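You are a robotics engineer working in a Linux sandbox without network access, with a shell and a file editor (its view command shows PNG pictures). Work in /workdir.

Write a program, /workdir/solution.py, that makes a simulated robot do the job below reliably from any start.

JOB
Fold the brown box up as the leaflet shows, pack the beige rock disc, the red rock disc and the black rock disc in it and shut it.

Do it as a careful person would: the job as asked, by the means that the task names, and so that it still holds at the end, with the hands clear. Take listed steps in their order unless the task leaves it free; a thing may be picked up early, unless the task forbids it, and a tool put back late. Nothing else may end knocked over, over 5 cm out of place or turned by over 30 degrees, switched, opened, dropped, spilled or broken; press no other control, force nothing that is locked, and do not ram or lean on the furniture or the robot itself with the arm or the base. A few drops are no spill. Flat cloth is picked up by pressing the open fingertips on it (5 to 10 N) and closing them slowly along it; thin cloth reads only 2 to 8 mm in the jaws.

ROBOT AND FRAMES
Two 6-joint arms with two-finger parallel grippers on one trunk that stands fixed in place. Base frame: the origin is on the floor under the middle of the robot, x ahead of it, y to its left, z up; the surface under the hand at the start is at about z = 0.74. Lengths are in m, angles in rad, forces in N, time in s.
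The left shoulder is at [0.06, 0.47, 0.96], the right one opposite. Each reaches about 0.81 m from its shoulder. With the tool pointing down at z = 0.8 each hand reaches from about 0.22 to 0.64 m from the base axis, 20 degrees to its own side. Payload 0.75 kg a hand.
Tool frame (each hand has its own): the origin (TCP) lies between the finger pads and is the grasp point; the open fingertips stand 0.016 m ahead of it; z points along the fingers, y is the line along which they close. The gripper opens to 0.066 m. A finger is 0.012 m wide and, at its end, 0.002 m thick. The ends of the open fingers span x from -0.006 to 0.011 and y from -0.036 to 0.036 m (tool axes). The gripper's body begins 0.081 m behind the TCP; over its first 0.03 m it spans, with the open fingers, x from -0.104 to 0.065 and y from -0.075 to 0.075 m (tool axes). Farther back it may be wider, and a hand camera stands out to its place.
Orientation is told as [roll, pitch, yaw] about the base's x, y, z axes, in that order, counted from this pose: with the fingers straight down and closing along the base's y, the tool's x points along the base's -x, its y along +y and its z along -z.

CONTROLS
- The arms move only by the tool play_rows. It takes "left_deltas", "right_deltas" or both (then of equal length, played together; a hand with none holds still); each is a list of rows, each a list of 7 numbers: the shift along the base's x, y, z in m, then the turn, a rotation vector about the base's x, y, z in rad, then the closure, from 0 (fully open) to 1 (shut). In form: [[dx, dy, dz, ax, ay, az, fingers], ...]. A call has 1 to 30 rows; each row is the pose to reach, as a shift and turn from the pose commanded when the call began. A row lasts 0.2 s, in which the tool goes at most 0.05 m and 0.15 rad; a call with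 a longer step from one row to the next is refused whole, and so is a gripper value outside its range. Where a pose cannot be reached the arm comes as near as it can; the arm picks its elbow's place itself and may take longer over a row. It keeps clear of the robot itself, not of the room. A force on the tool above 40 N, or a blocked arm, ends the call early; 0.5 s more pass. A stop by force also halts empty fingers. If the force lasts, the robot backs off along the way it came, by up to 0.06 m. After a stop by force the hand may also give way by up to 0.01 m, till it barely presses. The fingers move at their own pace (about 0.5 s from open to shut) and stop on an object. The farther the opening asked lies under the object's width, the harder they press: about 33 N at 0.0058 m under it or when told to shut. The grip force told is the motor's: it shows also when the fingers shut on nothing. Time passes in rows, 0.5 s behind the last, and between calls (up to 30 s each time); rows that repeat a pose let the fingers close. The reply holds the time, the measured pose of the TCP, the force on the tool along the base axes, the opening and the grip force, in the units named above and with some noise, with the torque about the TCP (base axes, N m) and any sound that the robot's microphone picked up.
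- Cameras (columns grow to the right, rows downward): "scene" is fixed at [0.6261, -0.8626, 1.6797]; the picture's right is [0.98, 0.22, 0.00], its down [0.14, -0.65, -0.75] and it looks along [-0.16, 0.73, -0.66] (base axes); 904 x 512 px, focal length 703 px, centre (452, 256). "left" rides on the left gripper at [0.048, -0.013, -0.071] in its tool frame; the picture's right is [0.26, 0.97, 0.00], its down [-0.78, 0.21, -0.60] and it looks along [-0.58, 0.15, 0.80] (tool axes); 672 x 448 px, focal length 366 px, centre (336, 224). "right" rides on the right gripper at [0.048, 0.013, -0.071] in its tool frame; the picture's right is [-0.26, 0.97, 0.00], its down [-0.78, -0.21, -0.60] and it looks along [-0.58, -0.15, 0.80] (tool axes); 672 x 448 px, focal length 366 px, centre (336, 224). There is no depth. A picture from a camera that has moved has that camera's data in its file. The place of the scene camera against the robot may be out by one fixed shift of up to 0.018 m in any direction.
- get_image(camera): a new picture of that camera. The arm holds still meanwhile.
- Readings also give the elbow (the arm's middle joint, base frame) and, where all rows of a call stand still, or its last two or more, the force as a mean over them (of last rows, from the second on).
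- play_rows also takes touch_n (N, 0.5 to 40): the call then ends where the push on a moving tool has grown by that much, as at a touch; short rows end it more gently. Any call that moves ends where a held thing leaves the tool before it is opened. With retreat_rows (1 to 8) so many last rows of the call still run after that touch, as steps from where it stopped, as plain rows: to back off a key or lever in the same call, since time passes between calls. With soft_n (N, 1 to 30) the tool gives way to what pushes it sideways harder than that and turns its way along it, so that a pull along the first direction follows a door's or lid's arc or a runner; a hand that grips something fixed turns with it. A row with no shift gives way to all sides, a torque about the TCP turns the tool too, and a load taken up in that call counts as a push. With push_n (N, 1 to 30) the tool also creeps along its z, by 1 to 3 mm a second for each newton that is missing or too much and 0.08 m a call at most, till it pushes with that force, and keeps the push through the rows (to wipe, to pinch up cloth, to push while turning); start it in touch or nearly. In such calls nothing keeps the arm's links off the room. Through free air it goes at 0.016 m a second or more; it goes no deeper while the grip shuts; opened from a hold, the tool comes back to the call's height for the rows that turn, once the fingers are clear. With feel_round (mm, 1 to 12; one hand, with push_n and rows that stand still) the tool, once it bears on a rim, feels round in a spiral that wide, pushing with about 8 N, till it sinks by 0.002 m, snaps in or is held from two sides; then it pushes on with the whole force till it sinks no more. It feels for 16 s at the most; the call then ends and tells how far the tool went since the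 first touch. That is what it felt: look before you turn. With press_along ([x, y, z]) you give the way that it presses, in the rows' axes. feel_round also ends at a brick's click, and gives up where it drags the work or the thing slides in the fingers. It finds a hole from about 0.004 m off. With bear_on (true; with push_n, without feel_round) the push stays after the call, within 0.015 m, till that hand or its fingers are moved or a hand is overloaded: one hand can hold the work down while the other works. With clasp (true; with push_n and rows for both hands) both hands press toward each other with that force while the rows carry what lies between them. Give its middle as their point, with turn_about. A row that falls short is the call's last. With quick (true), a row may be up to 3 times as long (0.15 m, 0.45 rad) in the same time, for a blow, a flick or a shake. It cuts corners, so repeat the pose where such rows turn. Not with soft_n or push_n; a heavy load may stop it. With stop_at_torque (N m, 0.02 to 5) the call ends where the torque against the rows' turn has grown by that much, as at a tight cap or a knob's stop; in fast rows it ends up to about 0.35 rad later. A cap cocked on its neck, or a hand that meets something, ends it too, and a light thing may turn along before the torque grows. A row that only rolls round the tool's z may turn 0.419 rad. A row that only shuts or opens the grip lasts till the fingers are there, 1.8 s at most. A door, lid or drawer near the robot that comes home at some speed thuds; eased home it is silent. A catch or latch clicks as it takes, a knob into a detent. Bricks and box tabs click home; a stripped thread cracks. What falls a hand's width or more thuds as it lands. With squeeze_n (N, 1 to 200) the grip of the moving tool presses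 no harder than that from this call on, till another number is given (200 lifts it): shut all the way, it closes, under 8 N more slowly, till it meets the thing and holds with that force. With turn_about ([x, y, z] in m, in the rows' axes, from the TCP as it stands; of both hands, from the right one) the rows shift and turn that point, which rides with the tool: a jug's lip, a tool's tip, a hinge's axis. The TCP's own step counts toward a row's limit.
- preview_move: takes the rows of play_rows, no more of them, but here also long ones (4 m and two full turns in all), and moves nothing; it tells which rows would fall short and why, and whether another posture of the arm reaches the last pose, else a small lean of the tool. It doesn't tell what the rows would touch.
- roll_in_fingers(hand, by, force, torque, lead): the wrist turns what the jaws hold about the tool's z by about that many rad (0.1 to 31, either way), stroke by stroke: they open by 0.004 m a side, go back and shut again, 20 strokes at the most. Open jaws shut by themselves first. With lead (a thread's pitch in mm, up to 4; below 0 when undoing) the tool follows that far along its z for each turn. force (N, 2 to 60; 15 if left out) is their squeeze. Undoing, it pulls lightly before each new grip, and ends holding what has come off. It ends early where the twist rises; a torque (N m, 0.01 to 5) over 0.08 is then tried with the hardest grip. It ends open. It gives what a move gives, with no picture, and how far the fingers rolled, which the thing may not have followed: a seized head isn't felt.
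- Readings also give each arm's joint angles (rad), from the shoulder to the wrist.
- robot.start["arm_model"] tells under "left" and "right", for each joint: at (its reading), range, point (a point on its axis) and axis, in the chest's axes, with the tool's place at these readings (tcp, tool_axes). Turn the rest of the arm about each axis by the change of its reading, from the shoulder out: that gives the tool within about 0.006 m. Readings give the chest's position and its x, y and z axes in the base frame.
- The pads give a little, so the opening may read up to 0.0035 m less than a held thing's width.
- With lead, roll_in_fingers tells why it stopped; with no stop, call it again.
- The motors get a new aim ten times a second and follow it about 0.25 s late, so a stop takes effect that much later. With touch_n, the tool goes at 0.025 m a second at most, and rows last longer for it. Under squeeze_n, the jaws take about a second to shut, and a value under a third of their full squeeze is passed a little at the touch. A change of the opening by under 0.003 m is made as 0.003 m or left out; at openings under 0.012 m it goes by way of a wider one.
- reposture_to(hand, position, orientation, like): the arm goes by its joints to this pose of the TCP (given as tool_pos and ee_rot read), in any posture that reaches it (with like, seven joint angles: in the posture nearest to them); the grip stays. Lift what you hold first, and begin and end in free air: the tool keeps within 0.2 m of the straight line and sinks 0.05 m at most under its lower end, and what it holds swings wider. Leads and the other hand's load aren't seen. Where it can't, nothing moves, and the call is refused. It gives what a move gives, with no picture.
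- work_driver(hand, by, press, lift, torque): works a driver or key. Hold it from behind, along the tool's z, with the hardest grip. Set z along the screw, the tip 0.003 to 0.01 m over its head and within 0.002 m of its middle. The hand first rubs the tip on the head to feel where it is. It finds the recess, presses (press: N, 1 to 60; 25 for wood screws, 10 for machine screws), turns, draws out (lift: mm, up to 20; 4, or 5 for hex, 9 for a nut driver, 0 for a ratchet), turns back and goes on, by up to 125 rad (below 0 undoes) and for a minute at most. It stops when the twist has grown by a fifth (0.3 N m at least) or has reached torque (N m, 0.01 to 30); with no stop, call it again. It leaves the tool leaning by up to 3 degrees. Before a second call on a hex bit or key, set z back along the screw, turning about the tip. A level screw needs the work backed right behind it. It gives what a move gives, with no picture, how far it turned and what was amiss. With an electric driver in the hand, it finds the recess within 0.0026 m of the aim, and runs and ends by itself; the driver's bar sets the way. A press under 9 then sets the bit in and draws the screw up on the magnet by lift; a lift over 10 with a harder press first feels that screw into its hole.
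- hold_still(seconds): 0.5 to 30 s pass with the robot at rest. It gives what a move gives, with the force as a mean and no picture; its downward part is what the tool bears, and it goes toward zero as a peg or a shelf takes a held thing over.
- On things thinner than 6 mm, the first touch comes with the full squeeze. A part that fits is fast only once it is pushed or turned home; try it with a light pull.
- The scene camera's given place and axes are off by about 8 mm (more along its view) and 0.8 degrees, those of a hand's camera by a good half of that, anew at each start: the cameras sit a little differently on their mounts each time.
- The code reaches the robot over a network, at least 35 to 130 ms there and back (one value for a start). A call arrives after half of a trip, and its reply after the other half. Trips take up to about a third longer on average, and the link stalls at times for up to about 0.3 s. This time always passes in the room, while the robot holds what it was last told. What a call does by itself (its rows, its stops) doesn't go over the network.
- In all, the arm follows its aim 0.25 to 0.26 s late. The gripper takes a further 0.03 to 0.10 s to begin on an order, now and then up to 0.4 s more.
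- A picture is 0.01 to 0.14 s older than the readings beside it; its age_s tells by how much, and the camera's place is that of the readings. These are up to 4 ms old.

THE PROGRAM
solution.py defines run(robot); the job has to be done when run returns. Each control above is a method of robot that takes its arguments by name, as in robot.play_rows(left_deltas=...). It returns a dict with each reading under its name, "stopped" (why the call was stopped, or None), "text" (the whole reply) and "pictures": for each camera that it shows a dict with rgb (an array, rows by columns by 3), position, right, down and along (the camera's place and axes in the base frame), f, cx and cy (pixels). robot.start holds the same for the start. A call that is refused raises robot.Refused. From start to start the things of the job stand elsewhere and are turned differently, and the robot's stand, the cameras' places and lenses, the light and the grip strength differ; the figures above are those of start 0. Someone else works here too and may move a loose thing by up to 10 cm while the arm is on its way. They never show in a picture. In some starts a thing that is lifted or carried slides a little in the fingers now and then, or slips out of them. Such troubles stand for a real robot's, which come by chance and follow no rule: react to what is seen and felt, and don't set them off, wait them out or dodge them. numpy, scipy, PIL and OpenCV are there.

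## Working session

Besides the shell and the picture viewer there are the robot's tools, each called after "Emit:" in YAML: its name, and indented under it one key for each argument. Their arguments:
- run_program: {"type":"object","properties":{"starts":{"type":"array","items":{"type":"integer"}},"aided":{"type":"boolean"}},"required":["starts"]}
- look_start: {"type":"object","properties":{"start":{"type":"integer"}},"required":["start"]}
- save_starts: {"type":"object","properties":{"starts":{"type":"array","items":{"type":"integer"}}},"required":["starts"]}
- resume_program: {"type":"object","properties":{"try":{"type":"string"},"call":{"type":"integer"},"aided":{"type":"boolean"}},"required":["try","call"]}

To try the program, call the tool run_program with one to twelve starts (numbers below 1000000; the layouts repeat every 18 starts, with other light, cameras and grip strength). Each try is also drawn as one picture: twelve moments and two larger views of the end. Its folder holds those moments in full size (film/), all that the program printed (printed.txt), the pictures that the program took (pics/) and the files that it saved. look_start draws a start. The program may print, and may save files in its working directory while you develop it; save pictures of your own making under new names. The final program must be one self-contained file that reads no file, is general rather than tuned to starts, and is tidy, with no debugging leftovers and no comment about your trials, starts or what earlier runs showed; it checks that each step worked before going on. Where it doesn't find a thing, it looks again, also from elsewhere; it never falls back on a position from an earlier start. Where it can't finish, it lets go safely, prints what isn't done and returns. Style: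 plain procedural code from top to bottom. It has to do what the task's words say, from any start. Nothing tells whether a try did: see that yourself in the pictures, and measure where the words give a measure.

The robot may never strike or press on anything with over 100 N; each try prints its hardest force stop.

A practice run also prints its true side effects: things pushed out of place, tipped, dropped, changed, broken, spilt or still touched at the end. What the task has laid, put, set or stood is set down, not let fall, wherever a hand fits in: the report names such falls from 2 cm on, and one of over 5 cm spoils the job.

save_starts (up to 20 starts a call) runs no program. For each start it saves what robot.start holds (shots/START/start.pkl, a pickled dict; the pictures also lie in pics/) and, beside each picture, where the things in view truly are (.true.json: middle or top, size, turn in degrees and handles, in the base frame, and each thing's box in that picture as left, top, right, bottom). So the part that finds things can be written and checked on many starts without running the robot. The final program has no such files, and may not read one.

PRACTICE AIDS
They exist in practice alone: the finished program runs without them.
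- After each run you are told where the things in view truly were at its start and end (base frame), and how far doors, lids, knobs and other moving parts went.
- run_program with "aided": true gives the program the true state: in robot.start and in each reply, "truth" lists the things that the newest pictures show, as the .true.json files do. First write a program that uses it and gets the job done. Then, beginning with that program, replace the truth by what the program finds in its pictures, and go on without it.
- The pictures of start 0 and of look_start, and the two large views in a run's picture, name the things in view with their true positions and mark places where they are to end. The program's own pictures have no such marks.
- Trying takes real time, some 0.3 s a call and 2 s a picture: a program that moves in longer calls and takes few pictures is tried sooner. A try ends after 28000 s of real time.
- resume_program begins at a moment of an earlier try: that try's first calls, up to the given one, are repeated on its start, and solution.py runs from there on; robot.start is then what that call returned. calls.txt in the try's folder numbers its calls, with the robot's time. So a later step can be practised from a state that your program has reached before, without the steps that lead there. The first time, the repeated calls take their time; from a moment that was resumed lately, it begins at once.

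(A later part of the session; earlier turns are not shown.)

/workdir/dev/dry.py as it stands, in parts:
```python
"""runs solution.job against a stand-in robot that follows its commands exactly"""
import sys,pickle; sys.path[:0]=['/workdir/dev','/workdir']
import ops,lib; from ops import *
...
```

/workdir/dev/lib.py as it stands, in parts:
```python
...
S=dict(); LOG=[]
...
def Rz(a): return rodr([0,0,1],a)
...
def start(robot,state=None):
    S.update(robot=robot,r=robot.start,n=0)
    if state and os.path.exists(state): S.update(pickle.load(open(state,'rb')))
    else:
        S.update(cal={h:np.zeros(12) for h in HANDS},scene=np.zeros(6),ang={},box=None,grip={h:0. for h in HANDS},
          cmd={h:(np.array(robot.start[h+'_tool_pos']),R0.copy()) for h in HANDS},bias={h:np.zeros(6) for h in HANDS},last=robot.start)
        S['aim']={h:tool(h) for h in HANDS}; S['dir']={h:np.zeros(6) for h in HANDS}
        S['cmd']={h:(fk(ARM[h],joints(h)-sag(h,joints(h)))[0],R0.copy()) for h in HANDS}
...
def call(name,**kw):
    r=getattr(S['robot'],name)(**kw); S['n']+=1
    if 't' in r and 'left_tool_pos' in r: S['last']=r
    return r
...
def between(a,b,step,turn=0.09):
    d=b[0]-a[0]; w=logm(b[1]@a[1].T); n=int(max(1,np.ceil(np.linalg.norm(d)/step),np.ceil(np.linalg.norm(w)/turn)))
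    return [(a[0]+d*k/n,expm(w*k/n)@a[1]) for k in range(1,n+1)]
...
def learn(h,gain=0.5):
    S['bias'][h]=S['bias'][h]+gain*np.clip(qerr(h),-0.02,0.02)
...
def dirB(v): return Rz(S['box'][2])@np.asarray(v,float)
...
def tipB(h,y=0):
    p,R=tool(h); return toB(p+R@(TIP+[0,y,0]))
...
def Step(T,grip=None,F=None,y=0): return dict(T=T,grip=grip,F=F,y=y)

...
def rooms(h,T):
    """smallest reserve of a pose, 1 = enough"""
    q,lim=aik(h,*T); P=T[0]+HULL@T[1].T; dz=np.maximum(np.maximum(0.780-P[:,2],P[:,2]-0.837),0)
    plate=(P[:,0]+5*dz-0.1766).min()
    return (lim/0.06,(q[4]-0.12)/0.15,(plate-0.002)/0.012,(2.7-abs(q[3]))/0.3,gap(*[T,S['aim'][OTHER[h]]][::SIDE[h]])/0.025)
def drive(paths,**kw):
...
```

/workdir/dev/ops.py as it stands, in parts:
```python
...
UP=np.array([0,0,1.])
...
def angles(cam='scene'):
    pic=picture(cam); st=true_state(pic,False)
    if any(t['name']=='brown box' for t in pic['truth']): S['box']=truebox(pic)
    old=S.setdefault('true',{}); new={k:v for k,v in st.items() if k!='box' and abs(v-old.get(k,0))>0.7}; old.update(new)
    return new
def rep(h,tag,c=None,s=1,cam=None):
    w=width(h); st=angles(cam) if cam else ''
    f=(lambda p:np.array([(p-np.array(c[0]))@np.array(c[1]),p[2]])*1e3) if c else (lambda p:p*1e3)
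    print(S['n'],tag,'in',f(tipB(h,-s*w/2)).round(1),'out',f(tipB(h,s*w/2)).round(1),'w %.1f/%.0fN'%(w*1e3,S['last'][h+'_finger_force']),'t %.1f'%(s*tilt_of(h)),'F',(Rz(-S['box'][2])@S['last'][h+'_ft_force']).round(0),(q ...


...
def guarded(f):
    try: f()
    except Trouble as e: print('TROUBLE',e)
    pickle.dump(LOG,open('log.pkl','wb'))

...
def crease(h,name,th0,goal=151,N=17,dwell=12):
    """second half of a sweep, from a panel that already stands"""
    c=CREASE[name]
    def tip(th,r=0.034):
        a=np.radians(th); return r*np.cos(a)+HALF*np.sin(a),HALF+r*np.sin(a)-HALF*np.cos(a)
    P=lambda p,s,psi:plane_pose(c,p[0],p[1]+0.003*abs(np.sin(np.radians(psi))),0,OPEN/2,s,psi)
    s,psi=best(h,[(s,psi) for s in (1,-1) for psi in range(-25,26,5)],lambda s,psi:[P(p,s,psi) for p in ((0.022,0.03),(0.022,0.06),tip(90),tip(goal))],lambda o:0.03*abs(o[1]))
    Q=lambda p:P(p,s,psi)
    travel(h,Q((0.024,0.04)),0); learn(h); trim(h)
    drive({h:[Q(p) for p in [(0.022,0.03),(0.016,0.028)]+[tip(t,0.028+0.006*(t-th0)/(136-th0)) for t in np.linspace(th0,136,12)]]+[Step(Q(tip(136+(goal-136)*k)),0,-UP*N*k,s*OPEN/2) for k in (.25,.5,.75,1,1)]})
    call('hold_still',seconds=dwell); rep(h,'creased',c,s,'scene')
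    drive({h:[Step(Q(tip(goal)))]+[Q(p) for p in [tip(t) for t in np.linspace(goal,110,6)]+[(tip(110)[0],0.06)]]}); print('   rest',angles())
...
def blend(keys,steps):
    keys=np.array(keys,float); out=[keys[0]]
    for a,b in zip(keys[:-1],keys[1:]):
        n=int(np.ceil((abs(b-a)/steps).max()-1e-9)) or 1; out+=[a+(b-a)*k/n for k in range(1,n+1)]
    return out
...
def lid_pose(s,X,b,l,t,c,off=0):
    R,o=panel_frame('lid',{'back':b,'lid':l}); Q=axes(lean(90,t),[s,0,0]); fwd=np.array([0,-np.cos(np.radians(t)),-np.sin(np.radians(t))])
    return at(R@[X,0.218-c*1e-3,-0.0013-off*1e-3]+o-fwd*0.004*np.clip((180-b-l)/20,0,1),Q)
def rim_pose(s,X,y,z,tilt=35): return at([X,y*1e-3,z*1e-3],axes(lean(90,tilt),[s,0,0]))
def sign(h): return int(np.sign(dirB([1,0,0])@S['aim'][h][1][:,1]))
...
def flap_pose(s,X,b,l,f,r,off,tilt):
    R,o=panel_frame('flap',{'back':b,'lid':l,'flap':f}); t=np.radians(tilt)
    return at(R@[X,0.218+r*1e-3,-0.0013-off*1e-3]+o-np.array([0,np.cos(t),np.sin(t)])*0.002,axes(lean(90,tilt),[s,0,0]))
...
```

View /workdir/runs/076_start17/film.png

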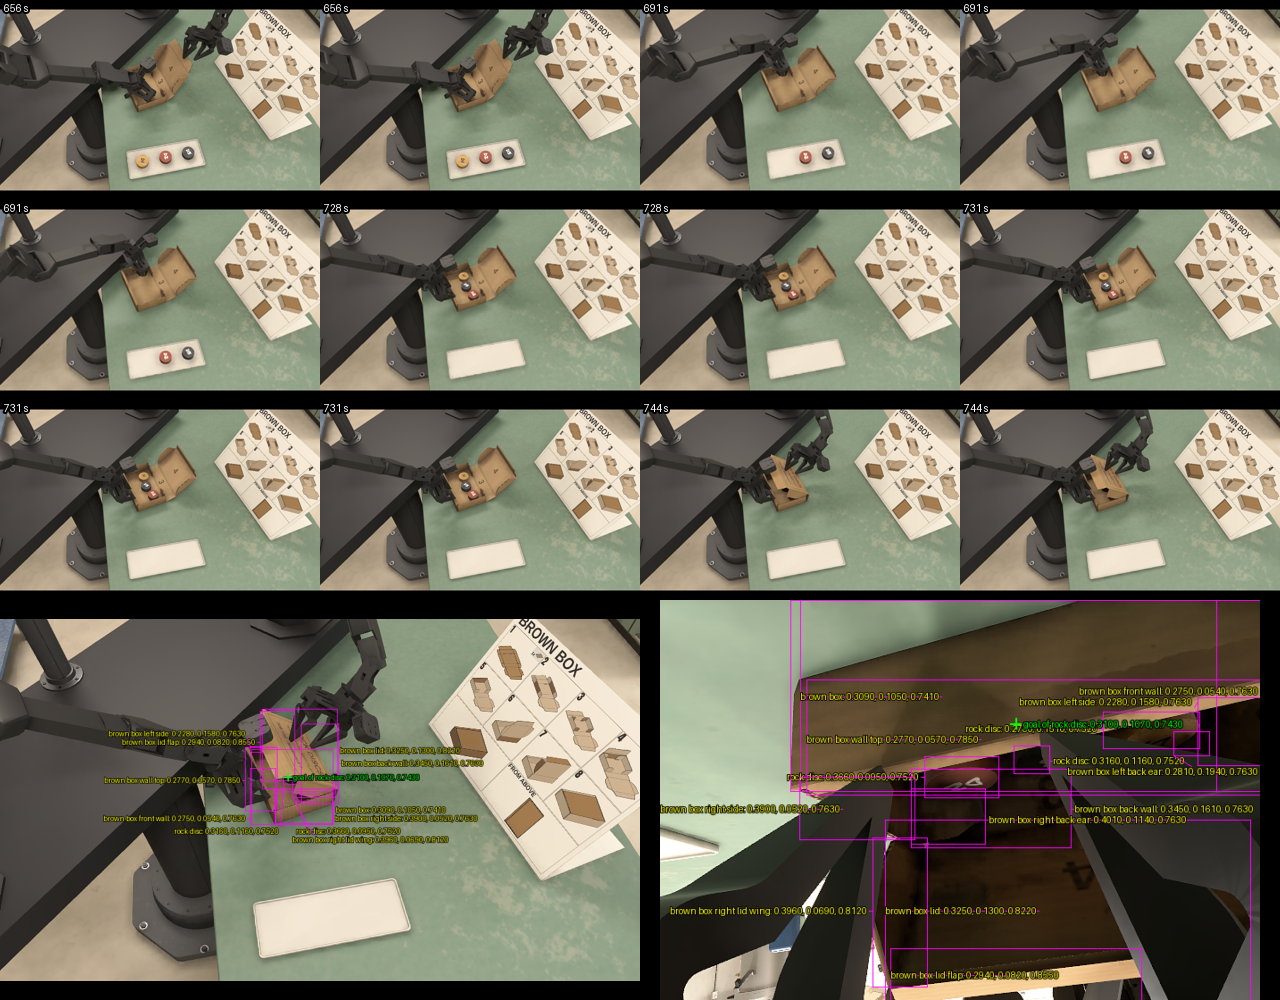

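```bash
cd /workdir; sed -i 's/way=\[(\*a,88,40,12).*/way=[(*a,88,42,12),(a[0]+15,a[1]+4,88,42,3),(55,27,80,45,0),(78,29,50,45,0),(90,34,49,45,0),(90,46,53,45,0),(*hook_end(58),0)]/' solution.py; python3 dev/dry.py | grep -v '>> None' | cut -c1-200 | head -3
```

```text
380 58 s-1 in [-20.   64.3  33.7] out [-20.   13.6  76. ] w 66.0/0N t 39.8 F [ 0.  0. 20.] [0. 0. 0. 0. 0. 0.] 
     right [ 40.  -55.   46.9] [ 0.  0. 20.] [0. 0. 0.]
SAVE half 13.200000000000001
```

Emit:
resume_program:
  try: "075_start17"
  call: 376
  aided: true

```text
start 17: the program ran to its end; ended at 774 s after 26 calls; force stops 0; side effects: disc box lid is still touched; picture: runs/077_start17/film.png
truly, at the start (base frame, m): brown box middle [0.323, 0.096, 0.741], turned -53.0 degrees; rock disc middle [0.495, -0.156, 0.753], turned -60.0 degrees; brown box inside top [0.325, 0.097, 0.743], turned -53.0 degrees; rock disc middle [0.552, -0.099, 0.753], turned -45.0 degrees; rock disc middle [0.608, -0.043, 0.753], turned -30.0 degrees; brown box back wall middle [0.39, 0.147, 0.741], turned to -0.0 degrees (shut 90.0, open 0.0); brown box front wall middle [0.257, 0.046, 0.741], turned to -0.0 degrees (shut 90.0, open 0.0); brown box right side middle [0.395, 0.002, 0.741], turned to 0.0 degrees (shut 90.0, open 0.0); brown box wall top middle [0.237, 0.031, 0.741], turned to -0.0 degrees (shut 90.0, open 0.0); brown box right front ear middle [0.327, -0.049, 0.741], turned to -0.0 degrees (shut 90.0, open 0.0); brown box right back ear middle [0.461, 0.053, 0.741], turned to 0.0 degrees (shut 90.0, open 0.0); brown box left side middle [0.252, 0.19, 0.741], turned to 0.0 degrees (shut 90.0, open 0.0); brown box inner wall middle [0.218, 0.016, 0.741],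 turned to 0.0 degrees (shut 90.0, open 0.0); brown box lid middle [0.452, 0.194, 0.741], turned to -0.0 degrees (shut 90.0, open 0.0); brown box left back ear middle [0.318, 0.24, 0.741], turned to 0.0 degrees (shut 90.0, open 0.0); brown box left front ear middle [0.184, 0.138, 0.741], turned to -0.0 degrees (shut 90.0, open 0.0)
truly, at the end (base frame, m): brown box middle [0.302, 0.092, 0.741], turned -32.0 degrees; rock disc middle [0.27, 0.139, 0.752], turned -31.0 degrees; brown box inside top [0.302, 0.094, 0.743], turned -32.0 degrees; rock disc middle [0.359, 0.083, 0.752], turned -23.0 degrees; rock disc middle [0.309, 0.103, 0.752], turned -9.0 degrees; brown box lid middle [0.328, 0.134, 0.829], turned to 56.5 degrees (shut 90.0, open 0.0); brown box lid flap middle [0.303, 0.094, 0.879], turned to 50.3 degrees (shut 90.0, open 0.0); brown box wall top middle [0.27, 0.043, 0.785], turned to 90.3 degrees (shut 90.0, open 0.0); brown box front wall middle [0.269, 0.04, 0.763], turned to 89.3 degrees (shut 90.0, open 0.0); brown box inner wall middle [0.272, 0.046, 0.763], turned to 88.8 degrees (shut 90.0, open 0.0); brown box left lid wing middle [0.241, 0.171, 0.823], turned to 86.6 degrees (shut 90.0, open 0.0); brown box back wall middle [0.339, 0.152, 0.761], turned to 65.8 degrees (shut 90.0, open 0.0); brown box right lid wing middle [0.399, 0.072, 0.822], turned to 86.0 degrees (shut 90.0, open 0.0); brown box left back ear middle [0.272, 0.18, 0.763], turned to 89.6 degrees (shut 90.0, open 0.0); brown box right side middle [0.383, 0.041, 0.763], turned to 89.1 degrees (shut 90.0, open 0.0); brown box right back ear middle [0.394, 0.103, 0.763], turned to 90.4 degrees (shut 90.0, open 0.0)
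truly, parts that move: brown box back wall turns from 90 (shut) to 0 (open) degrees: -0 at the start, -0 to 90.6 on the way, 65.8 at the end; brown box front wall turns from 90 (shut) to 0 (open) degrees: -0 at the start, -0 to 89.3 on the way, 89.3 at the end; brown box right side turns from 90 (shut) to 0 (open) degrees: 0 at the start, 0 to 89.1 on the way, 89.1 at the end; brown box wall top turns from 90 (shut) to 0 (open) degrees: -0 at the start, -0 to 90.3 on the way, 90.3 at the end; brown box right front ear turns from 90 (shut) to 0 (open) degrees: -0 at the start, -0 to -0 on the way, -0 at the end; brown box right back ear turns from 90 (shut) to 0 (open) degrees: 0 at the start, 0 to 90.4 on the way, 90.4 at the end; brown box left side turns from 90 (shut) to 0 (open) degrees: 0 at the start, 0 to 89.5 on the way, 89.5 at the end; brown box inner wall turns from 90 (shut) to 0 (open) degrees: 0 at the start, 0 to 88.8 on the way, 88.8 at the end
382 58 s-1 in [-16.8  68.5  35.5] out [-16.8  21.   75. ] w 61.8/0N t 39.8 F [ 4.  3. -2.] [13. -1.  5.  1. -1.  7.] {'lid': 53.1, 'back wall': 90.6, 'left back ear': 90.1}
     right [ 40.  -56.7  46.6] [-1.  2. 14.] [-0.4 -0.6 -0. ]
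SAVED half t 744.8 calls 382
384 touch in [-14.9  70.9  37.7] out [-15.9  23.3  77.2] w 61.9/0N t 39.7 F [ 2.  1. -1.] [9. 5. 5. 1. 1. 2.] {'lid': 49.8, 'lid flap': 70.1}
     right [ 34.7 -58.   92.5] [ 1. -6.  2.] [-2.  -3.6  1.1]
386 push 85 in [-14.7  72.2  39.4] out [-16.1  25.1  79.4] w 61.8/0N t 40.3 F [2. 6. 4.] [  9.   6.   5. -10.  -6.   2.] {'lid': 46.3, 'lid flap': 95.0}
     right [ 35.1 -45.2  86.7] [ 1. -8.  0.] [-2.8 -6.8  2.1]
388 push 110 in [-14.4  72.8  39.4] out [-16.1  25.6  79.6] w 62.0/0N t 40.4 F [-0.  6.  5.] [  9.   6.   5. -11.  -6.   4.] {'lid flap': 113.5}
     right [ 34.7 -35.5  82. ] [  1. -11.  -2.] [-3.  -7.4  2.3]
390 75 in [-12.8  73.2  42.1] out [-15.7  17.3  68.2] w 61.8/0N t 25.0 F [2. 5. 5.] [  8.  13.   5. -20.   1.  16.] {'lid flap': 120.3, 'lid': 62.4, 'right lid wing': 86.7}
     right [ 35.1 -40.6  52.6] [ 0. -1. -0.] [-3.  -9.8  2.8]
392 81 in [-12.9  74.4  44.5] out [-15.8  15.9  64.9] w 62.0/0N t 19.2 F [-3.  7. 12.] [ 10.  22.   1. -16.   3.  14.] {'lid': 66.0}
     right [ 35.4 -42.2  49.1] [ 0. -1. -3.] [-3.  -9.8  2.8]
394 off in [-13.9  73.4  43.6] out [-15.5  14.9  63.9] w 62.0/0N t 19.1 F [-2.  2.  4.] [ -5.  19.   3. -14.   8.   7.] {'lid': 68.3, 'lid flap': 68.1}
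     right [ 34.1 -85.1  86. ] [-0.  6. -3.] [ -7.2 -13.    0.9]
396 90 in [-16.9  76.6  37.7] out [-18.   15.2  48.8] w 62.4/2N t 10.2 F [-2.  2. 16.] [ 2.  2.  8. -8. -5.  7.] {'lid': 85.3, 'lid flap': 31.8, 'left lid wing': 87.4}
     right [ 34.7 -87.2  84.2] [ 0.  4. -2.] [ -7.2 -13.    0.9]
398 pressed in [-17.7  76.7  37.3] out [-18.6  15.1  48. ] w 62.5/2N t 9.9 F [ 3.  0. 19.] [-1.  2.  6. -1. -3. -4.] {'lid flap': 26.5}
     right [ 34.7 -87.   85.2] [-1.  4. -3.] [ -7.2 -13.    0.9]
{'lid': 56.5, 'lid flap': 50.3, 'left lid wing': 86.6, 'back wall': 66.5, 'right lid wing': 86.0}
{'back wall': 65.8}
```

```bash
cd /workdir; cat > solution.py <<'EOF'
import sys; sys.path.insert(0,'/workdir/dev')
from ops import *
def job():
    angles(); b0=S['box'].copy(); sl,sr=sign('left'),sign('right'); f0=S['true']['lid flap']
    L=lambda l,c=26:lid_pose(sl,-0.015,90,l,-25,c); Rr=lambda y,z:rim_pose(sr,0.04,y,z,34); Q=lambda l,f,off=0,r=25:flap_pose(sr,0.04,90,l,f,r,off,34)
    def say(tag):
        rep('left',tag,cam='scene'); print('     right',(tipB('right')*1e3).round(1),(Rz(-b0[2])@S['last']['right_ft_force']).round(0),((S['box']-b0)*[1e3,1e3,57.3]).round(1)); S['box']=b0.copy()
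    drive({'right':[S['aim']['right']]*2+[Rr(-60,53),Rr(-72,58),Rr(-78,70),Rr(-76,87)]+[Q(55,f0,o) for o in (8,4,1,0)]}); say('touch')
    for f1,f2 in ((f0,85),(85,112)):
        drive({'right':[Step(Q(55,f,0,25-4*(f-f0)/50),None,dirB([0,4,0])) for f in [*np.linspace(f1,f2,6),f2]],'left':[Step(L(56,22),None,dirB([0,-1,-2]))]}); say('push %d'%f2)
    for l1,l2 in ((56,66),(66,76)):
        ls=[*np.linspace(l1,l2,5),l2]
        drive({'right':[Step(Q(l-1,110,0,19),None,dirB([0,4,0])) for l in ls],'left':[Step(L(l,22+(l-56)/5),None,dirB([0,-1,-3])) for l in ls]}); say(str(l2))
    drive({'left':[Step(L(l),None,dirB([0,-1,-4])) for l in (77,79,81,81)]}); say('81')
    drive({'right':[Rr(-55,55),Rr(-65,56),Rr(-80,62),Rr(-100,85)]}); say('off')
    drive({'left':[Step(L(l),None,-UP*6) for l in (83,85,87,90,90)]}); say('90')
    drive({'left':[Step(L(90),None,-UP*12)]*4}); say('pressed')
    h='left'; p,R=S['aim'][h]; drive({h:[Step((p,R))]*2+between((p,R),(p+UP*0.08,R),0.012)}); print(angles()); call('hold_still',seconds=10); print(angles())
def run(robot):
    start(robot,'/workdir/runs/075_start17/half.pkl'); guarded(job)
EOF
python3 dev/dry.py | grep -v '>> None' | cut -c1-200 | grep -i -E "room|Error|Trouble"
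```

```text
(no output)
```

Emit:
resume_program:
  try: "075_start17"
  call: 381
  aided: true

```text
start 17: the program ran to its end; ended at 776 s after 23 calls; force stops 0; side effects: disc box flap is still touched; picture: runs/078_start17/film.png
truly, at the start (base frame, m): brown box middle [0.323, 0.096, 0.741], turned -53.0 degrees; rock disc middle [0.495, -0.156, 0.753], turned -60.0 degrees; brown box inside top [0.325, 0.097, 0.743], turned -53.0 degrees; rock disc middle [0.552, -0.099, 0.753], turned -45.0 degrees; rock disc middle [0.608, -0.043, 0.753], turned -30.0 degrees; brown box back wall middle [0.39, 0.147, 0.741], turned to -0.0 degrees (shut 90.0, open 0.0); brown box front wall middle [0.257, 0.046, 0.741], turned to -0.0 degrees (shut 90.0, open 0.0); brown box right side middle [0.395, 0.002, 0.741], turned to 0.0 degrees (shut 90.0, open 0.0); brown box wall top middle [0.237, 0.031, 0.741], turned to -0.0 degrees (shut 90.0, open 0.0); brown box right front ear middle [0.327, -0.049, 0.741], turned to -0.0 degrees (shut 90.0, open 0.0); brown box right back ear middle [0.461, 0.053, 0.741], turned to 0.0 degrees (shut 90.0, open 0.0); brown box left side middle [0.252, 0.19, 0.741], turned to 0.0 degrees (shut 90.0, open 0.0); brown box inner wall middle [0.218, 0.016, 0.741], turned to 0.0 degrees (shut 90.0, open 0.0); brown box lid middle [0.452, 0.194, 0.741], turned to -0.0 degrees (shut 90.0, open 0.0); brown box left back ear middle [0.318, 0.24, 0.741], turned to 0.0 degrees (shut 90.0, open 0.0); brown box left front ear middle [0.184, 0.138, 0.741], turned to -0.0 degrees (shut 90.0, open 0.0)
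truly, at the end (base frame, m): brown box middle [0.312, 0.109, 0.741], turned -32.0 degrees; rock disc middle [0.279, 0.154, 0.752], turned -30.0 degrees; brown box inside top [0.313, 0.111, 0.743], turned -32.0 degrees; rock disc middle [0.369, 0.1, 0.752], turned -22.0 degrees; rock disc middle [0.318, 0.119, 0.752], turned -8.0 degrees; brown box lid flap middle [0.295, 0.082, 0.865], turned to -2.9 degrees (shut 90.0, open 0.0); brown box lid middle [0.325, 0.131, 0.819], turned to 62.6 degrees (shut 90.0, open 0.0); brown box wall top middle [0.281, 0.059, 0.785], turned to 90.5 degrees (shut 90.0, open 0.0); brown box front wall middle [0.279, 0.056, 0.763], turned to 89.3 degrees (shut 90.0, open 0.0); brown box inner wall middle [0.283, 0.062, 0.763], turned to 88.6 degrees (shut 90.0, open 0.0); brown box left lid wing middle [0.24, 0.169, 0.808], turned to 86.8 degrees (shut 90.0, open 0.0); brown box right lid wing middle [0.398, 0.072, 0.808], turned to 86.5 degrees (shut 90.0, open 0.0); brown box left side middle [0.229, 0.16, 0.763], turned to 89.5 degrees (shut 90.0, open 0.0); brown box back wall middle [0.346, 0.165, 0.763], turned to 78.9 degrees (shut 90.0, open 0.0); brown box right side middle [0.394, 0.058, 0.763], turned to 89.1 degrees (shut 90.0, open 0.0); brown box left back ear middle [0.281, 0.197, 0.763], turned to 89.2 degrees (shut 90.0, open 0.0)
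truly, parts that move: brown box back wall turns from 90 (shut) to 0 (open) degrees: -0 at the start, -0 to 90.6 on the way, 78.9 at the end; brown box front wall turns from 90 (shut) to 0 (open) degrees: -0 at the start, -0 to 89.3 on the way, 89.3 at the end; brown box right side turns from 90 (shut) to 0 (open) degrees: 0 at the start, 0 to 89.1 on the way, 89.1 at the end; brown box wall top turns from 90 (shut) to 0 (open) degrees: -0 at the start, -0 to 90.5 on the way, 90.5 at the end; brown box right front ear turns from 90 (shut) to 0 (open) degrees: -0 at the start, -0 to -0 on the way, -0 at the end; brown box right back ear turns from 90 (shut) to 0 (open) degrees: 0 at the start, 0 to 90.4 on the way, 88.7 at the end; brown box left side turns from 90 (shut) to 0 (open) degrees: 0 at the start, 0 to 89.5 on the way, 89.5 at the end; brown box inner wall turns from 90 (shut) to 0 (open) degrees: 0 at the start, 0 to 88.8 on the way, 88.6 at the end
384 touch in [ 11.9 -10.6  94.7] out [-38.  -10.8  94.5] w 49.9/0N t -0.3 F [1. 1. 3.] [-2. -4.  4. -4.  4.  4.] {'lid flap': 61.1}
     right [ 37.7 -57.1  98.6] [ 2. -4.  2.] [0. 0. 0.]
386 push 85 in [ 10.9 -11.2  92.2] out [-39.1 -11.   92.2] w 50.0/1N t 0.0 F [1. 1. 2.] [-3. -7.  1. -2.  8. -2.] {'lid': 56.9, 'lid flap': 68.1}
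     right [ 39.2 -45.9  96.3] [ 1. -6.  0.] [0.  0.4 0.4]
388 push 112 in [ 11.6 -11.7  92. ] out [-38.4 -11.1  92. ] w 50.0/0N t 0.1 F [0. 3. 2.] [ 1. -7.  1.  1.  8. -4.] {'lid': 67.1, 'lid flap': 71.4, 'back wall': 82.7, 'left back ear': 89.0, 'right back ear': 88.9}
     right [ 39.4 -40.6  92.5] [  1. -10.   3.] [1.2 2.6 1.2]
390 66 in [ 10.8 -20.1  77.8] out [-39.4 -19.   77.6] w 50.2/1N t -0.2 F [2. 0. 4.] [-2. -6. -1. -7. 10.  9.] {'lid': 74.8, 'lid flap': 67.7, 'right lid wing': 86.9, 'back wall': 84.5}
     right [ 40.5 -47.2  77.4] [-1. -0.  3.] [1.2 2.6 1.2]
392 76 in [ 10.9 -25.2  63.4] out [-39.1 -24.1  63.3] w 50.0/0N t -0.1 F [1. 1. 4.] [ 4. -4. -4. -5.  7.  9.] {'lid': 83.5, 'lid flap': 57.6, 'left lid wing': 87.3, 'back wall': 86.0}
     right [ 39.6 -52.5  59.5] [-0. -1.  4.] [2.4 5.8 1.5]
394 81 in [ 10.  -29.4  57.2] out [-40.2 -28.1  57.2] w 50.2/1N t -0.1 F [2. 1. 6.] [ 0. -2. -5. -6.  6.  7.] {'lid flap': 46.7, 'back wall': 90.6, 'left back ear': 90.0, 'right back ear': 90.1}
     right [ 39.5 -52.9  59. ] [-0. -1.  2.] [2.4 5.8 1.5]
396 off in [ 10.4 -29.3  57.2] out [-39.8 -28.1  57.1] w 50.2/0N t -0.2 F [1. 1. 6.] [ 0. -2. -5. -6.  8.  7.] {'lid flap': 45.7}
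     right [  38.3 -107.1   83.8] [-1.  5. -4.] [2.4 5.8 1.5]
398 90 in [ 10.  -30.3  49.5] out [-40.2 -29.   49.5] w 50.2/0N t -0.1 F [-5.  4. 20.] [ 3. 12. -4.  9. -6. -5.] {'lid': 88.0, 'lid flap': 0.9}
     right [  38.2 -106.9   84.8] [-1.  6. -3.] [2.4 5.8 1.5]
400 pressed in [  9.5 -29.9  47.9] out [-40.7 -28.6  47.7] w 50.2/0N t -0.3 F [-3.  3. 24.] [  3.  11. -10.   4.   3.   2.] {'lid': 89.4, 'lid flap': -35.2}
     right [  38.6 -107.9   83.9] [-0.  6. -3.] [2.4 5.8 1.5]
{'lid flap': -4.1, 'lid': 63.0, 'back wall': 79.5, 'left back ear': 89.2}
{'lid flap': -2.9}
```

```bash
cd /workdir; cat > solution.py <<'EOF'
import sys; sys.path.insert(0,'/workdir/dev')
from ops import *
def job():
    angles(); b0=S['box'].copy(); sl,sr=sign('left'),sign('right'); f0=S['true']['lid flap']
    L=lambda l,c=26,t=-35:lid_pose(sl,-0.015,90,l,t,c); Rr=lambda y,z,t=20:rim_pose(sr,0.04,y,z,t)
    def say(tag):
        rep('left',tag,cam='scene'); print('     right',(tipB('right')*1e3).round(1),(Rz(-b0[2])@S['last']['right_ft_force']).round(0),((S['box']-b0)*[1e3,1e3,57.3]).round(1),np.round(rooms('right',S['aim']['right']),1)); S['box']=b0.copy()
    drive({'right':[S['aim']['right']]*2+[Rr(-60,53,34),Rr(-72,57,33),Rr(-84,60,30)]})
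    drive({'left':[Step(L(*k),None,-UP*2) for k in blend([(56,22,-25),(65,24,-35),(65,24,-35)],2)],'right':[Rr(-84,60,t) for t in (28,26,24,22,20)]}); learn('right'); say('65')
    for a,b in (((-84,60),(-66,55)),((-66,55),(-52,50))):
        drive({'right':[Step(Rr(*p),None,dirB([0,4,0])) for p in blend([a,b,b],3)],'left':[Step(L(65,24),None,dirB([0,-1.5,-3]))]}); say('push %s'%(b,))
    drive({'left':[Step(L(l),None,dirB([0,-1.5,-4])) for l in (67,69,71,73,75,77,77)]}); say('77')
    drive({'right':[Rr(-57,51),Rr(-65,53),Rr(-80,60),Rr(-100,85)]}); say('off')
    drive({'left':[Step(L(l),None,-UP*5) for l in (79,81,83,85,87,90,90)]}); say('90')
    drive({'left':[Step(L(90),None,-UP*12)]*4}); say('pressed')
    h='left'; p,R=S['aim'][h]; drive({h:[Step((p,R))]*2+between((p,R),(p+UP*0.08,R),0.012)}); print(angles()); call('hold_still',seconds=10); print(angles())
def run(robot):
    start(robot,'/workdir/runs/075_start17/half.pkl'); guarded(job)
EOF
python3 dev/dry.py | grep -v '>> None' | cut -c1-200 | grep -i -E "room|Error|Trouble|right"
```

```text
     right [ 40. -84.  60.] [ 0.  0. 20.] [0. 0. 0.] [10.3  3.4  6.5  8.7  0.9]
   low room 383 {'left': array([13. ,  5.1,  7.4,  6.3,  0.4]), 'right': array([9.3, 3.6, 6.8, 8.8, 0.4])}
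     right [ 40. -66.  55.] [ 0.  0. 20.] [0. 0. 0.] [9.3 3.6 6.8 8.8 0.4]
   low room 384 {'left': array([13. ,  5.1,  7.4,  6.3,  0.1]), 'right': array([8.4, 3.8, 7.4, 8.8, 0.1])}
     right [ 40. -52.  50.] [ 0.  0. 20.] [0. 0. 0.] [8.4 3.8 7.4 8.8 0.1]
   low room 385 {'left': array([12.3,  4.9,  7.1,  6.2,  0.3])}
     right [ 40. -52.  50.] [ 0.  0. 20.] [0. 0. 0.] [8.4 3.8 7.4 8.8 0.3]
     right [  40. -100.   85.] [ 0.  0. 20.] [0. 0. 0.] [11.8  3.6  6.9  8.7  2. ]
     right [  40. -100.   85.] [ 0.  0. 20.] [0. 0. 0.] [11.8  3.6  6.9  8.7  2.4]
     right [  40. -100.   85.] [ 0.  0. 20.] [0. 0. 0.] [11.8  3.6  6.9  8.7  2.4]
```

Emit:
resume_program:
  try: "075_start17"
  call: 381
  aided: true

```text
start 17: the program ran to its end; ended at 774 s after 20 calls; force stops 0; side effects: none; picture: runs/079_start17/film.png
truly, at the start (base frame, m): brown box middle [0.323, 0.096, 0.741], turned -53.0 degrees; rock disc middle [0.495, -0.156, 0.753], turned -60.0 degrees; brown box inside top [0.325, 0.097, 0.743], turned -53.0 degrees; rock disc middle [0.552, -0.099, 0.753], turned -45.0 degrees; rock disc middle [0.608, -0.043, 0.753], turned -30.0 degrees; brown box back wall middle [0.39, 0.147, 0.741], turned to -0.0 degrees (shut 90.0, open 0.0); brown box front wall middle [0.257, 0.046, 0.741], turned to -0.0 degrees (shut 90.0, open 0.0); brown box right side middle [0.395, 0.002, 0.741], turned to 0.0 degrees (shut 90.0, open 0.0); brown box wall top middle [0.237, 0.031, 0.741], turned to -0.0 degrees (shut 90.0, open 0.0); brown box right front ear middle [0.327, -0.049, 0.741], turned to -0.0 degrees (shut 90.0, open 0.0); brown box right back ear middle [0.461, 0.053, 0.741], turned to 0.0 degrees (shut 90.0, open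 0.0); brown box left side middle [0.252, 0.19, 0.741], turned to 0.0 degrees (shut 90.0, open 0.0); brown box inner wall middle [0.218, 0.016, 0.741], turned to 0.0 degrees (shut 90.0, open 0.0); brown box lid middle [0.452, 0.194, 0.741], turned to -0.0 degrees (shut 90.0, open 0.0); brown box left back ear middle [0.318, 0.24, 0.741], turned to 0.0 degrees (shut 90.0, open 0.0); brown box left front ear middle [0.184, 0.138, 0.741], turned to -0.0 degrees (shut 90.0, open 0.0)
truly, at the end (base frame, m): brown box middle [0.311, 0.108, 0.741], turned -32.0 degrees; brown box wall top middle [0.279, 0.058, 0.785], turned to 90.3 degrees (shut 90.0, open 0.0); brown box lid middle [0.314, 0.114, 0.785], turned to 92.9 degrees (shut 90.0, open 0.0); brown box front wall middle [0.277, 0.056, 0.763], turned to 89.3 degrees (shut 90.0, open 0.0); brown box lid flap middle [0.284, 0.065, 0.767], turned to 86.4 degrees (shut 90.0, open 0.0); brown box inner wall middle [0.281, 0.062, 0.763], turned to 88.8 degrees (shut 90.0, open 0.0); brown box left lid wing middle [0.235, 0.161, 0.769], turned to 87.4 degrees (shut 90.0, open 0.0); brown box back wall middle [0.344, 0.161, 0.763], turned to 87.0 degrees (shut 90.0, open 0.0); brown box left side middle [0.229, 0.16, 0.763], turned to 89.7 degrees (shut 90.0, open 0.0); brown box right lid wing middle [0.391, 0.062, 0.769], turned to 87.5 degrees (shut 90.0, open 0.0); brown box right side middle [0.392, 0.056, 0.763], turned to 89.7 degrees (shut 90.0, open 0.0); disc tray middle [0.552, -0.099, 0.744], turned -45.0 degrees
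truly, parts that move: brown box back wall turns from 90 (shut) to 0 (open) degrees: -0 at the start, -0 to 90.7 on the way, 87 at the end; brown box front wall turns from 90 (shut) to 0 (open) degrees: -0 at the start, -0 to 89.3 on the way, 89.3 at the end; brown box right side turns from 90 (shut) to 0 (open) degrees: 0 at the start, 0 to 89.7 on the way, 89.7 at the end; brown box wall top turns from 90 (shut) to 0 (open) degrees: -0 at the start, -0 to 90.3 on the way, 90.3 at the end; brown box right front ear turns from 90 (shut) to 0 (open) degrees: -0 at the start, -0 to -0 on the way, -0 at the end; brown box right back ear turns from 90 (shut) to 0 (open) degrees: 0 at the start, 0 to 94.2 on the way, 89.3 at the end; brown box left side turns from 90 (shut) to 0 (open) degrees: 0 at the start, 0 to 89.7 on the way, 89.7 at the end; brown box inner wall turns from 90 (shut) to 0 (open) degrees: 0 at the start, 0 to 88.8 on the way, 88.8 at the end
385 65 in [ 10.7 -16.   79. ] out [-39.2 -15.9  78.8] w 49.9/0N t -0.2 F [ 1. -1.  3.] [ 0. -6. -0. -7.  6. 10.] {'lid': 66.6, 'lid flap': 61.0, 'right lid wing': 86.8}
     right [ 39.2 -85.2  60.2] [ 1. -6.  0.] [0.  0.2 0.2] [10.3  3.4  6.4  8.7  0.9]
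387 push (-66, 55) in [ 10.6 -16.4  78. ] out [-39.6 -16.2  78. ] w 50.2/0N t 0.0 F [2. 2. 3.] [-1. -8. -0. -7.  7.  6.] {'lid': 67.5, 'lid flap': 83.6}
     right [ 41.7 -63.   58.8] [ 1. -8.  0.] [0.  0.4 0.4] [9.3 3.6 6.7 8.7 0.4]
389 push (-52, 50) in [  9.5 -17.1  77.5] out [-40.7 -16.8  77.6] w 50.2/0N t 0.1 F [1. 2. 4.] [-3. -8. -2. -7.  7.  6.] {'lid': 69.5, 'lid flap': 108.0, 'back wall': 89.3}
     right [ 39.6 -49.8  53.9] [  1. -10.   0.] [0.  0.4 0.4] [8.5 3.8 7.3 8.8 0.1]
391 77 in [  9.  -22.6  59.8] out [-41.  -22.3  60.1] w 50.0/0N t 0.4 F [-1.  2.  4.] [ 4. -7. -5. -6.  5.  4.] {'lid': 85.9, 'lid flap': 90.9, 'left lid wing': 87.3, 'back wall': 86.3, 'left back ear': 89.3, 'right back ear': 89.2}
     right [ 39.9 -52.9  53.2] [ 0. -8.  2.] [1.6 2.8 0.8] [8.5 3.8 7.3 8.8 0.3]
393 off in [  9.4 -23.4  59.9] out [-40.8 -22.9  60.1] w 50.2/0N t 0.2 F [0. 2. 4.] [ 2. -7. -5. -8.  7.  6.] {}
     right [  36.1 -101.6   85.9] [-1.  6. -2.] [1.4 2.8 0.9] [11.8  3.6  6.8  8.7  2. ]
395 90 in [  7.2 -25.4  43.2] out [-42.5 -24.6  43.7] w 49.7/0N t 0.5 F [-8.  4. 13.] [ 6. -1. -6.  8. -3. -0.] {'lid': 93.8, 'lid flap': 86.2, 'back wall': 89.6, 'left back ear': 91.4, 'right lid wing': 87.5, 'right back ear': 92.7}
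     right [  36.6 -103.9   84.8] [-1.  6. -3.] [1.3 2.8 0.8] [11.8  3.6  6.8  8.7  2.4]
397 pressed in [  7.7 -26.2  43.3] out [-42.  -25.6  43.6] w 49.7/0N t 0.3 F [-6.  3. 22.] [ 4. -1. -6.  5.  1.  2.] {'lid': 92.7, 'lid flap': 87.6, 'back wall': 90.7, 'left back ear': 93.0, 'right back ear': 94.2}
     right [  36.7 -103.8   84.8] [-0.  6. -3.] [1.5 2.8 0.7] [11.8  3.6  6.8  8.7  2.4]
{'lid flap': 86.4, 'back wall': 87.0, 'left back ear': 89.3, 'right back ear': 89.3}
{}
```

```bash
cd /workdir; for r in 007 035 047 059 060 063 065 066 067; do echo "== $r"; sed -n '3,$p' runs/${r}_start17/solution.py | cut -c1-260; done
```

```text
== 007
def show(h,tag='',cam='scene',y=0):
    print(tag,h,'tip',np.round(tipB(h,y)*1e3,1),'err',np.round(Rz(-S['box'][2])@err(h)*1e3,1),'F',np.round(Rz(-S['box'][2])@S['last'][h+'_ft_force'],1))
    if cam: return true_state(picture(cam))
def run(robot):
    start(robot); survey(6); save('cal')
    RL=axes(lean(0,25),hdir(0)); RR=axes(lean(180,40),hdir(0))
    print(aik('left',*at([-0.03,0,0],RL)),aik('right',*at([0.15,-0.02,0],RR)),aik('right',*at([0.15,-0.02,0],axes(lean(180,40),hdir(180)))))
    go('left',at([-0.03,0,0.08],RL),1); go('left',at([-0.03,0,0.015],RL)); print(settle('left'))
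    go('left',at([-0.03,0,-0.002],RL),step=0.006); show('left')
    if abs(aik('right',*at([0.15,-0.02,0],RR))[0][5])>2: RR=axes(lean(180,40),hdir(180))
    go('right',at([0.155,-0.02,0.1],RR),1); go('right',at([0.155,-0.02,0.012],RR)); print(settle('right'))
    go('right',at([0.155,-0.02,-0.002],RR),step=0.006); show('right')
    save('down')
    for x in (0.145,0.14,0.135,0.13,0.125):
        go('right',at([x,-0.02,-0.001],RR),step=0.005); show('right')
== 035
def job():
    for h in HANDS: sync(h); S['bias'][h]*=0
    print(angles()); A=np.array([0.368,0.13,np.radians(-32)])
    for k in range(3):
        if np.linalg.norm((S['box']-A)*[1,1,0.15])>0.008: drag(A)
    travel('left',(PARK['left'],R0)); angles()
    hold('right',[0.015,-0.125],115,48); print(angles(),S['box']); save('held')
    for side in ('left','right'):
        th=fold('left',side,140,15,5); save(side+'1'); sweep('left',side,th)
    save('sides')
def run(robot):
    start(robot,'/workdir/runs/007_start17/cal.pkl'); guarded(job)
== 047
def job():
    angles()
    for side in ('right','left'): crease('left',side,74)
    save('creased')
    for side,end in (('left','back'),('right','back'),('left','front'),('right','front')):
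        ear('left',side,end,158,S['true'].get(side+' '+end+' ear',0))
    travel('left',(PARK['left'],R0)); unhold('right'); print(angles(),S['box']); save('ears')
def run(robot):
    start(robot,'/workdir/runs/035_start17/sides.pkl'); guarded(job)
== 059
X=0.03; PSI=27
def under():
    h='right'; W=[low(p) for p in [(-175,14,50),(-165,10,50),LIFT[0]]]; travel(h,yz_pose(X,*W[0],1,PSI),1-26/66); learn(h); trim(h); trace(h,W,(2,),X,1,PSI,cam=None,squeeze_n=20)
def job():
    h='right'; angles(); hold('right',[0.015,-0.125],115,48); print(angles(),S['true'])
    for side,end,g in (('left','back',168),('right','back',168),('left','front',163),('right','front',163)):
        tuck('left',side,end,g,S['true'].get(side+' '+end+' ear',0))
    travel('left',(PARK['left'],R0)); unhold('right'); print(angles(),S['box']); save('ears')
    carry2('left',np.array([0.335,0.08,np.radians(-35)]),under)
    hold('left',[-0.015,0.026],-80,25,0.04,18,None); print(angles(),S['box']); save('held')
    W=[low(p) for p in LIFT]; trace2(h,W+[low(p) for p in [(-90,66,42),(-112,52,45),(-135,36,45),(-150,25,45)]],(3,5,7,11),X,1,PSI,squeeze_n=20); save('lifted')
    trace2(h,[low((-150,25,45)),(-142,32,45,25)]+ROLL4,(7,9,10,11,12,13,14,15,16,17),X,1,PSI,[0]*10+[3,8,10,12,14,16,20,22],squeeze_n=20); save('rolled')
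    drive({'right':[Step(S['aim'][h],0.5)]*4},squeeze_n=200); yzrep('right',1,'open','right')
def run(robot):
    start(robot,'/workdir/runs/047_start17/ears.pkl'); guarded(job)
== 060
X=0.03; PSI=27
def under():
    h='right'; W=[low(p,60) for p in [(-180,16,50),(-165,12,50),(-145,9,50)]]; travel(h,yz_pose(X,*W[0],1,PSI),1-60/66); learn(h); trim(h); trace(h,W,(2,),X,1,PSI,cam=None,squeeze_n=20)
def job():
    h='right'; angles()
    carry2('left',np.array([0.335,0.08,np.radians(-35)]),under)
    hold('left',[-0.015,0.026],-80,25,0.04,18,None); print(angles(),S['box']); save('held')
    W=[low(p,w) for p,w in zip(LIFT,(60,56,45,35,26,26,26,26))]; trace2(h,W+[low(p) for p in [(-90,66,42),(-112,52,45),(-135,36,45),(-150,25,45)]],(3,5,7,11),X,1,PSI,squeeze_n=20); save('lifted')
    trace2(h,[low((-150,25,45)),(-142,32,45,25)]+ROLL4,(7,9,10,11,12,13,14,15,16,17),X,1,PSI,[0]*10+[3,8,10,12,14,16,20,22],squeeze_n=20); save('rolled')
    drive({'right':[Step(S['aim'][h],0.5)]*4},squeeze_n=200); yzrep('right',1,'open','right')
def run(robot):
    start(robot,'/workdir/runs/059_start17/ears.pkl'); guarded(job)
== 063
X=0.022; PSI=27
def via(y,z,zA=11,Y=-62.8): return (y,z,np.degrees(np.arctan2(z-zA,y-Y)),np.hypot(z-zA,y-Y))
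def job():
    h='right'; angles()
    W=[low((-150,25,45)),low((-172,38,45)),low((-190,30,45)),(-170,20,45,0),(-140,18,47,0),(-127,30,47,0),(-116,48,46,20)]+ROLL4[2:8]+[(-24,53,44,59),via(-21,44),via(-22,30),via(-28,20),via(-37,14)]
    trace2(h,W,(14,17),X,1,PSI,squeeze_n=12); call('hold_still',seconds=10); save('stroke')
    W=[via(-37,14),via(-28,20),via(-22,30),via(-21,41),via(-13,40),via(-9,38),pivot(11,26,56),pivot(11,18,50),pivot(11,10,42),pivot(11,5,32),pivot(11,4,20),pivot(11,2,10.5)]
    trace2(h,W,(3,5,6,7,8,9,10,11),X,1,PSI,squeeze_n=15); save('rolled')
    trace2(h,[pivot(11,2,10.5),pivot(10,0,9.5),pivot(8,0,9.5),pivot(6,0,9.5)],(1,2,3),X,1,PSI,[0,4,10,16],squeeze_n=15)
    drive({'right':[Step(S['aim'][h],0.5)]*4},squeeze_n=200); yzrep('right',1,'open','right')
def run(robot):
    start(robot,'/workdir/runs/060_start17/lifted.pkl'); guarded(job)
== 065
X=0.022; PSI=27
def via(y,z,zA=11,Y=-62.8): return (y,z,np.degrees(np.arctan2(z-zA,y-Y)),np.hypot(z-zA,y-Y))
def job():
    h='right'; angles()
    W=[via(-37,14),pivot(12,2,38,-67),pivot(4,0,38,-67),pivot(4,0,29),pivot(4,0,20),pivot(4,0,14),pivot(4,0,8)]
    trace2(h,W,(2,3,4,5,6),X,1,PSI,[0,3,10,6,4,4,4],squeeze_n=200); drive({h:[Step(S['aim'][h],1)]*4}); yzrep(h,1,'shut'); save('rolled')
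    drive({'right':[Step(S['aim'][h],0.5)]*4},squeeze_n=200); yzrep('right',1,'open','right')
def run(robot):
    start(robot,'/workdir/runs/063_start17/stroke.pkl'); guarded(job)
== 066
X=0.022; PSI=27
def job():
    h='right'; angles(); drive({'left':[Step(S['aim']['left'],None,-UP*12)]*2}); rep('left','hold')
    W=[pivot(4,0,8),pivot(5,0,15,-64.5),pivot(18,0,15,-64.5),pivot(14,0,8,-62),pivot(11,0,8,-62),pivot(9,0,8,-62),pivot(7,0,8,-62)]
    trace2(h,W,(1,2,3,4,5,6),X,1,PSI,[4,0,-3,0,8,16,22],squeeze_n=12); save('rolled')
    drive({'right':[Step(S['aim'][h],0.5)]*4},squeeze_n=200); yzrep('right',1,'open','right')
def run(robot):
    start(robot,'/workdir/runs/065_start17/rolled.pkl'); guarded(job)
== 067
X=0.022; PSI=27
def job():
    h='right'; Y=lambda y,z,w:yz_pose(X,y,z,0,w,1,PSI)
    drive({h:[Step(Y(-42,z,33),0.5) for z in (8,8,20,35,50,60)]},squeeze_n=200); unhold('left'); print(angles())
    drive({h:[Step(Y(-57,56,0),1)]*4}); trim(h)
    drive({h:[Y(-57,z,0) for z in (52,48,46)]+[Step(Y(-57,46,0),1,-UP*k) for k in (5,10,15,15)]}); yzrep(h,1,'rim')
    drive({h:[Y(-57,z,0) for z in (46,52,58)]+[Step(Y(-44,58,28),1-28/66)]*3+[Y(-44,z,28) for z in (45,32,20,12,12)]}); trim(h)
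    G=Y(-53.5,12,9.3); drive({h:[Step(G,1)]*4},squeeze_n=25); yzrep(h,1,'gripped'); save('gripped')
    G=tool(h); drive({h:[tipped(G,t) for t in [*np.linspace(0,45,12),45]]}); b0=S['box'].copy(); print(angles()); S['box']=b0
    side='left'; l=25; W=lambda s,*k,**kw:wing_pose(side,s,l,*k,**kw)
    (s,)=best('left',[(1,),(-1,)],lambda s:[W(s,0,0,0,45,45),W(s,0,0,0,0,45)]+[W(s,*k) for k in blend([(45,0,0),(91,0,0),(40,65,0),(45,30,0),(45,30,135),(45,30,65)],10)]+[W(s,45,30,65,90)])
    travel('left',W(s,0,0,0,45,45),0.3,0.25); learn('left'); move('left',W(s,0,0,0,0,45),step=0.012); trim('left'); drive({'left':[Step(W(s,0,0,0,0,45),1)]*4},squeeze_n=25); rep('left','wing s%d'%s,cam='left'); S['box']=b0
    ts=[*np.linspace(45,0,16),0]
    drive({h:[tipped(G,t) for t in ts]+[Step(G,None,-UP*k) for k in (5,10)],'left':[W(s,45-t,0,0,0,t) for t in ts]}); rep('left','lowered',cam='scene')
    drive({'left':[W(s,*k,0) for k in blend([(45,0),(91,0),(91,0)],5)]}); call('hold_still',seconds=6); rep('left','back up',cam='scene')
    drive({'left':[W(s,*k,0) for k in blend([(91,0),(40,65),(40,65)],5)]}); call('hold_still',seconds=4); rep('left','lid bent',cam='scene')
    drive({'left':[W(s,*k,0) for k in blend([(40,65),(45,30)],5)]}); wing_roll('left',side,s,l,(45,30),(45,30),135); save('wing1')
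    wing_tuck('left','left',166,S['true']['left lid wing']); save('wing2')
def run(robot):
    start(robot,'/workdir/runs/066_start17/rolled.pkl'); guarded(job)
```

```bash
cd /workdir; for r in 035 047; do echo "== $r"; cut -c1-210 runs/${r}_start17/printed.txt; done
```

```text
== 035
{}
36 drag in [-148.5  143.9    3.1] out [-171.5  205.8    3. ] w 66.0/0N t -0.1 F [6. 1. 6.] [-13.  -2.   7.  -3.  -3.  -5.] 
dragged (90, 0) [-0.0346 -0.0084 -0.1995]
40 drag in [-114.1  140.5    3.1] out [-125.7  205.3    3. ] w 65.9/0N t -0.1 F [6. 0. 5.] [-13.  -2.   7.  -3.  -3.  13.] 
dragged (90, 0) [-0.0148 -0.0044 -0.0768]
45 drag in [-113.2  139.2    2.8] out [-117.6  205.1    3.1] w 66.0/0N t 0.3 F [ 3. -2.  9.] [-13.   1.   0.  11.  -8. -12.] 
dragged (90, 0) [-0.0144 -0.0046 -0.079 ]
54 hold s1 in [  38.5 -113.1    6.8] out [  -6.8 -134.3    6.9] w 50.0/0N t 0.1 F [-0. -2. 22.] [  2.  11.   3.  33.  11. -33.] 
{} [ 0.3536  0.1256 -0.6375]
SAVED held t 81.0 calls 55
left from 0 a 17.7+0.6 s -1 psi 0 N 23.0 end [54.5    36.7206  0.0555]
63 top in [-15.7   3.3] out [26.9 34.8] w 53.0/8N t 36.5 F [-11.   3.  27.] [ 1.  2. -7.  4.  9.  1.] {'left side': 55.0}
   rest {'left side': 25.0}
SAVED left1 t 103.6 calls 66
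70 swept in [-80.1  13.5] out [-14.1  14.5] w 66.0/1N t 0.9 F [-17.   2.  22.] [ -2.  14. -12.  -1. -19.  14.] {'left side': 141.8, 'left front ear': -9.0, 'left back ear': -9.1}
   moved [ 7.4    -8.     -2.9719]
   rest {'left side': 75.9, 'left front ear': -0.9, 'left back ear': -1.0}
right from 0 a 17.7-5.0 s -1 psi 10 N 30.9 end [50.     36.7706  0.0518]
80 top in [-10.4   4.3] out [26.8 32.3] w 46.6/3N t 37.0 F [ 5. -2.  9.] [ -7. -16.  25. -10. -10.   2.] {'right side': 47.2}
   rest {'right side': 20.4}
SAVED right1 t 139.7 calls 83
89 swept in [-89.   21.3] out [-24.7  23.4] w 64.3/2N t 1.9 F [4. 1. 4.] [ 3. 24.  0.  4.  9. -2.] {'right side': 136.3, 'right front ear': -1.9, 'right back ear': -2.0}
   moved [0. 0. 0.]
   rest {'right side': 72.7}
SAVED sides t 156.4 calls 91
== 047
99 creased in [-92.6  14.2] out [-28.2  13.8] w 64.4/2N t -0.4 F [ 5. -1. 16.] [  3. -18.  15.   4.  -5.  -7.] {'right side': 155.1, 'right back ear': -52.6, 'right front ear': -52.2}
   rest {'right side': 91.6, 'right front ear': -23.6, 'right back ear': -23.9}
106 creased in [-89.2  11.1] out [-25.   11.8] w 64.2/1N t 0.6 F [-4. -0. 14.] [ -5. -12. -10.  -3.  12.   4.] {'left side': 161.1, 'left back ear': -74.1, 'left front ear': -73.6}
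   rest {'left side': 96.2, 'left back ear': -40.3, 'left front ear': -40.0}
SAVED creased t 203.8 calls 108
117 left back ear s-1 l0.0 in [-86.9  30.1  26.6] out [-84.4  31.3  26.7] w 2.8/18N t 1.8 F [ 7. -1. -5.] [  7.   2.   1.  -7.  -0. -30.] {'left back ear': 151.3, 'left side': 85.6}
   moved [ 0.2     0.     -0.1346]
   rest {'left back ear': 80.8, 'left side': 87.8}
130 right back ear s-1 l0.0 in [83.  29.8 24.5] out [80.2 31.2 24.7] w 3.1/18N t 2.5 F [-7.  2.  2.] [  0.   4. -13.   2.  -3.  62.] {'right back ear': 149.2, 'inner wall': 0.8, 'right side': 83.2, 'front wall'
   moved [ 0.2062 -0.2284  0.1536]
   rest {'front wall': -0.4, 'right back ear': 81.4, 'right side': 86.3}
142 left front ear s1 l0.3 in [-81.5 -36.4  28.9] out [-85.9 -34.1  28.8] w 5.0/18N t -1.2 F [-2.  2.  4.] [-14.   6.   2.  15.   7.  69.] {'left front ear': 141.3, 'left side': 82.3, 'front wall': 0.9}
   moved [-0.0062  0.0284 -0.019 ]
   rest {'front wall': 0.1, 'left front ear': 75.6, 'left side': 88.3}
152 right front ear s1 l0.2 in [ 79.4 -32.5  27.1] out [ 82.8 -30.9  26.9] w 3.8/17N t -1.9 F [ 5. -3. -0.] [ -7.  -4.  10.   0. -19. -47.] {'right front ear': 147.0, 'right side': 82.5}
   moved [ 3.    -1.2   -1.409]
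   rest {'right front ear': 78.7, 'right side': 86.1}
{} [ 0.3648  0.1162 -0.7133]
SAVED ears t 324.9 calls 160
```

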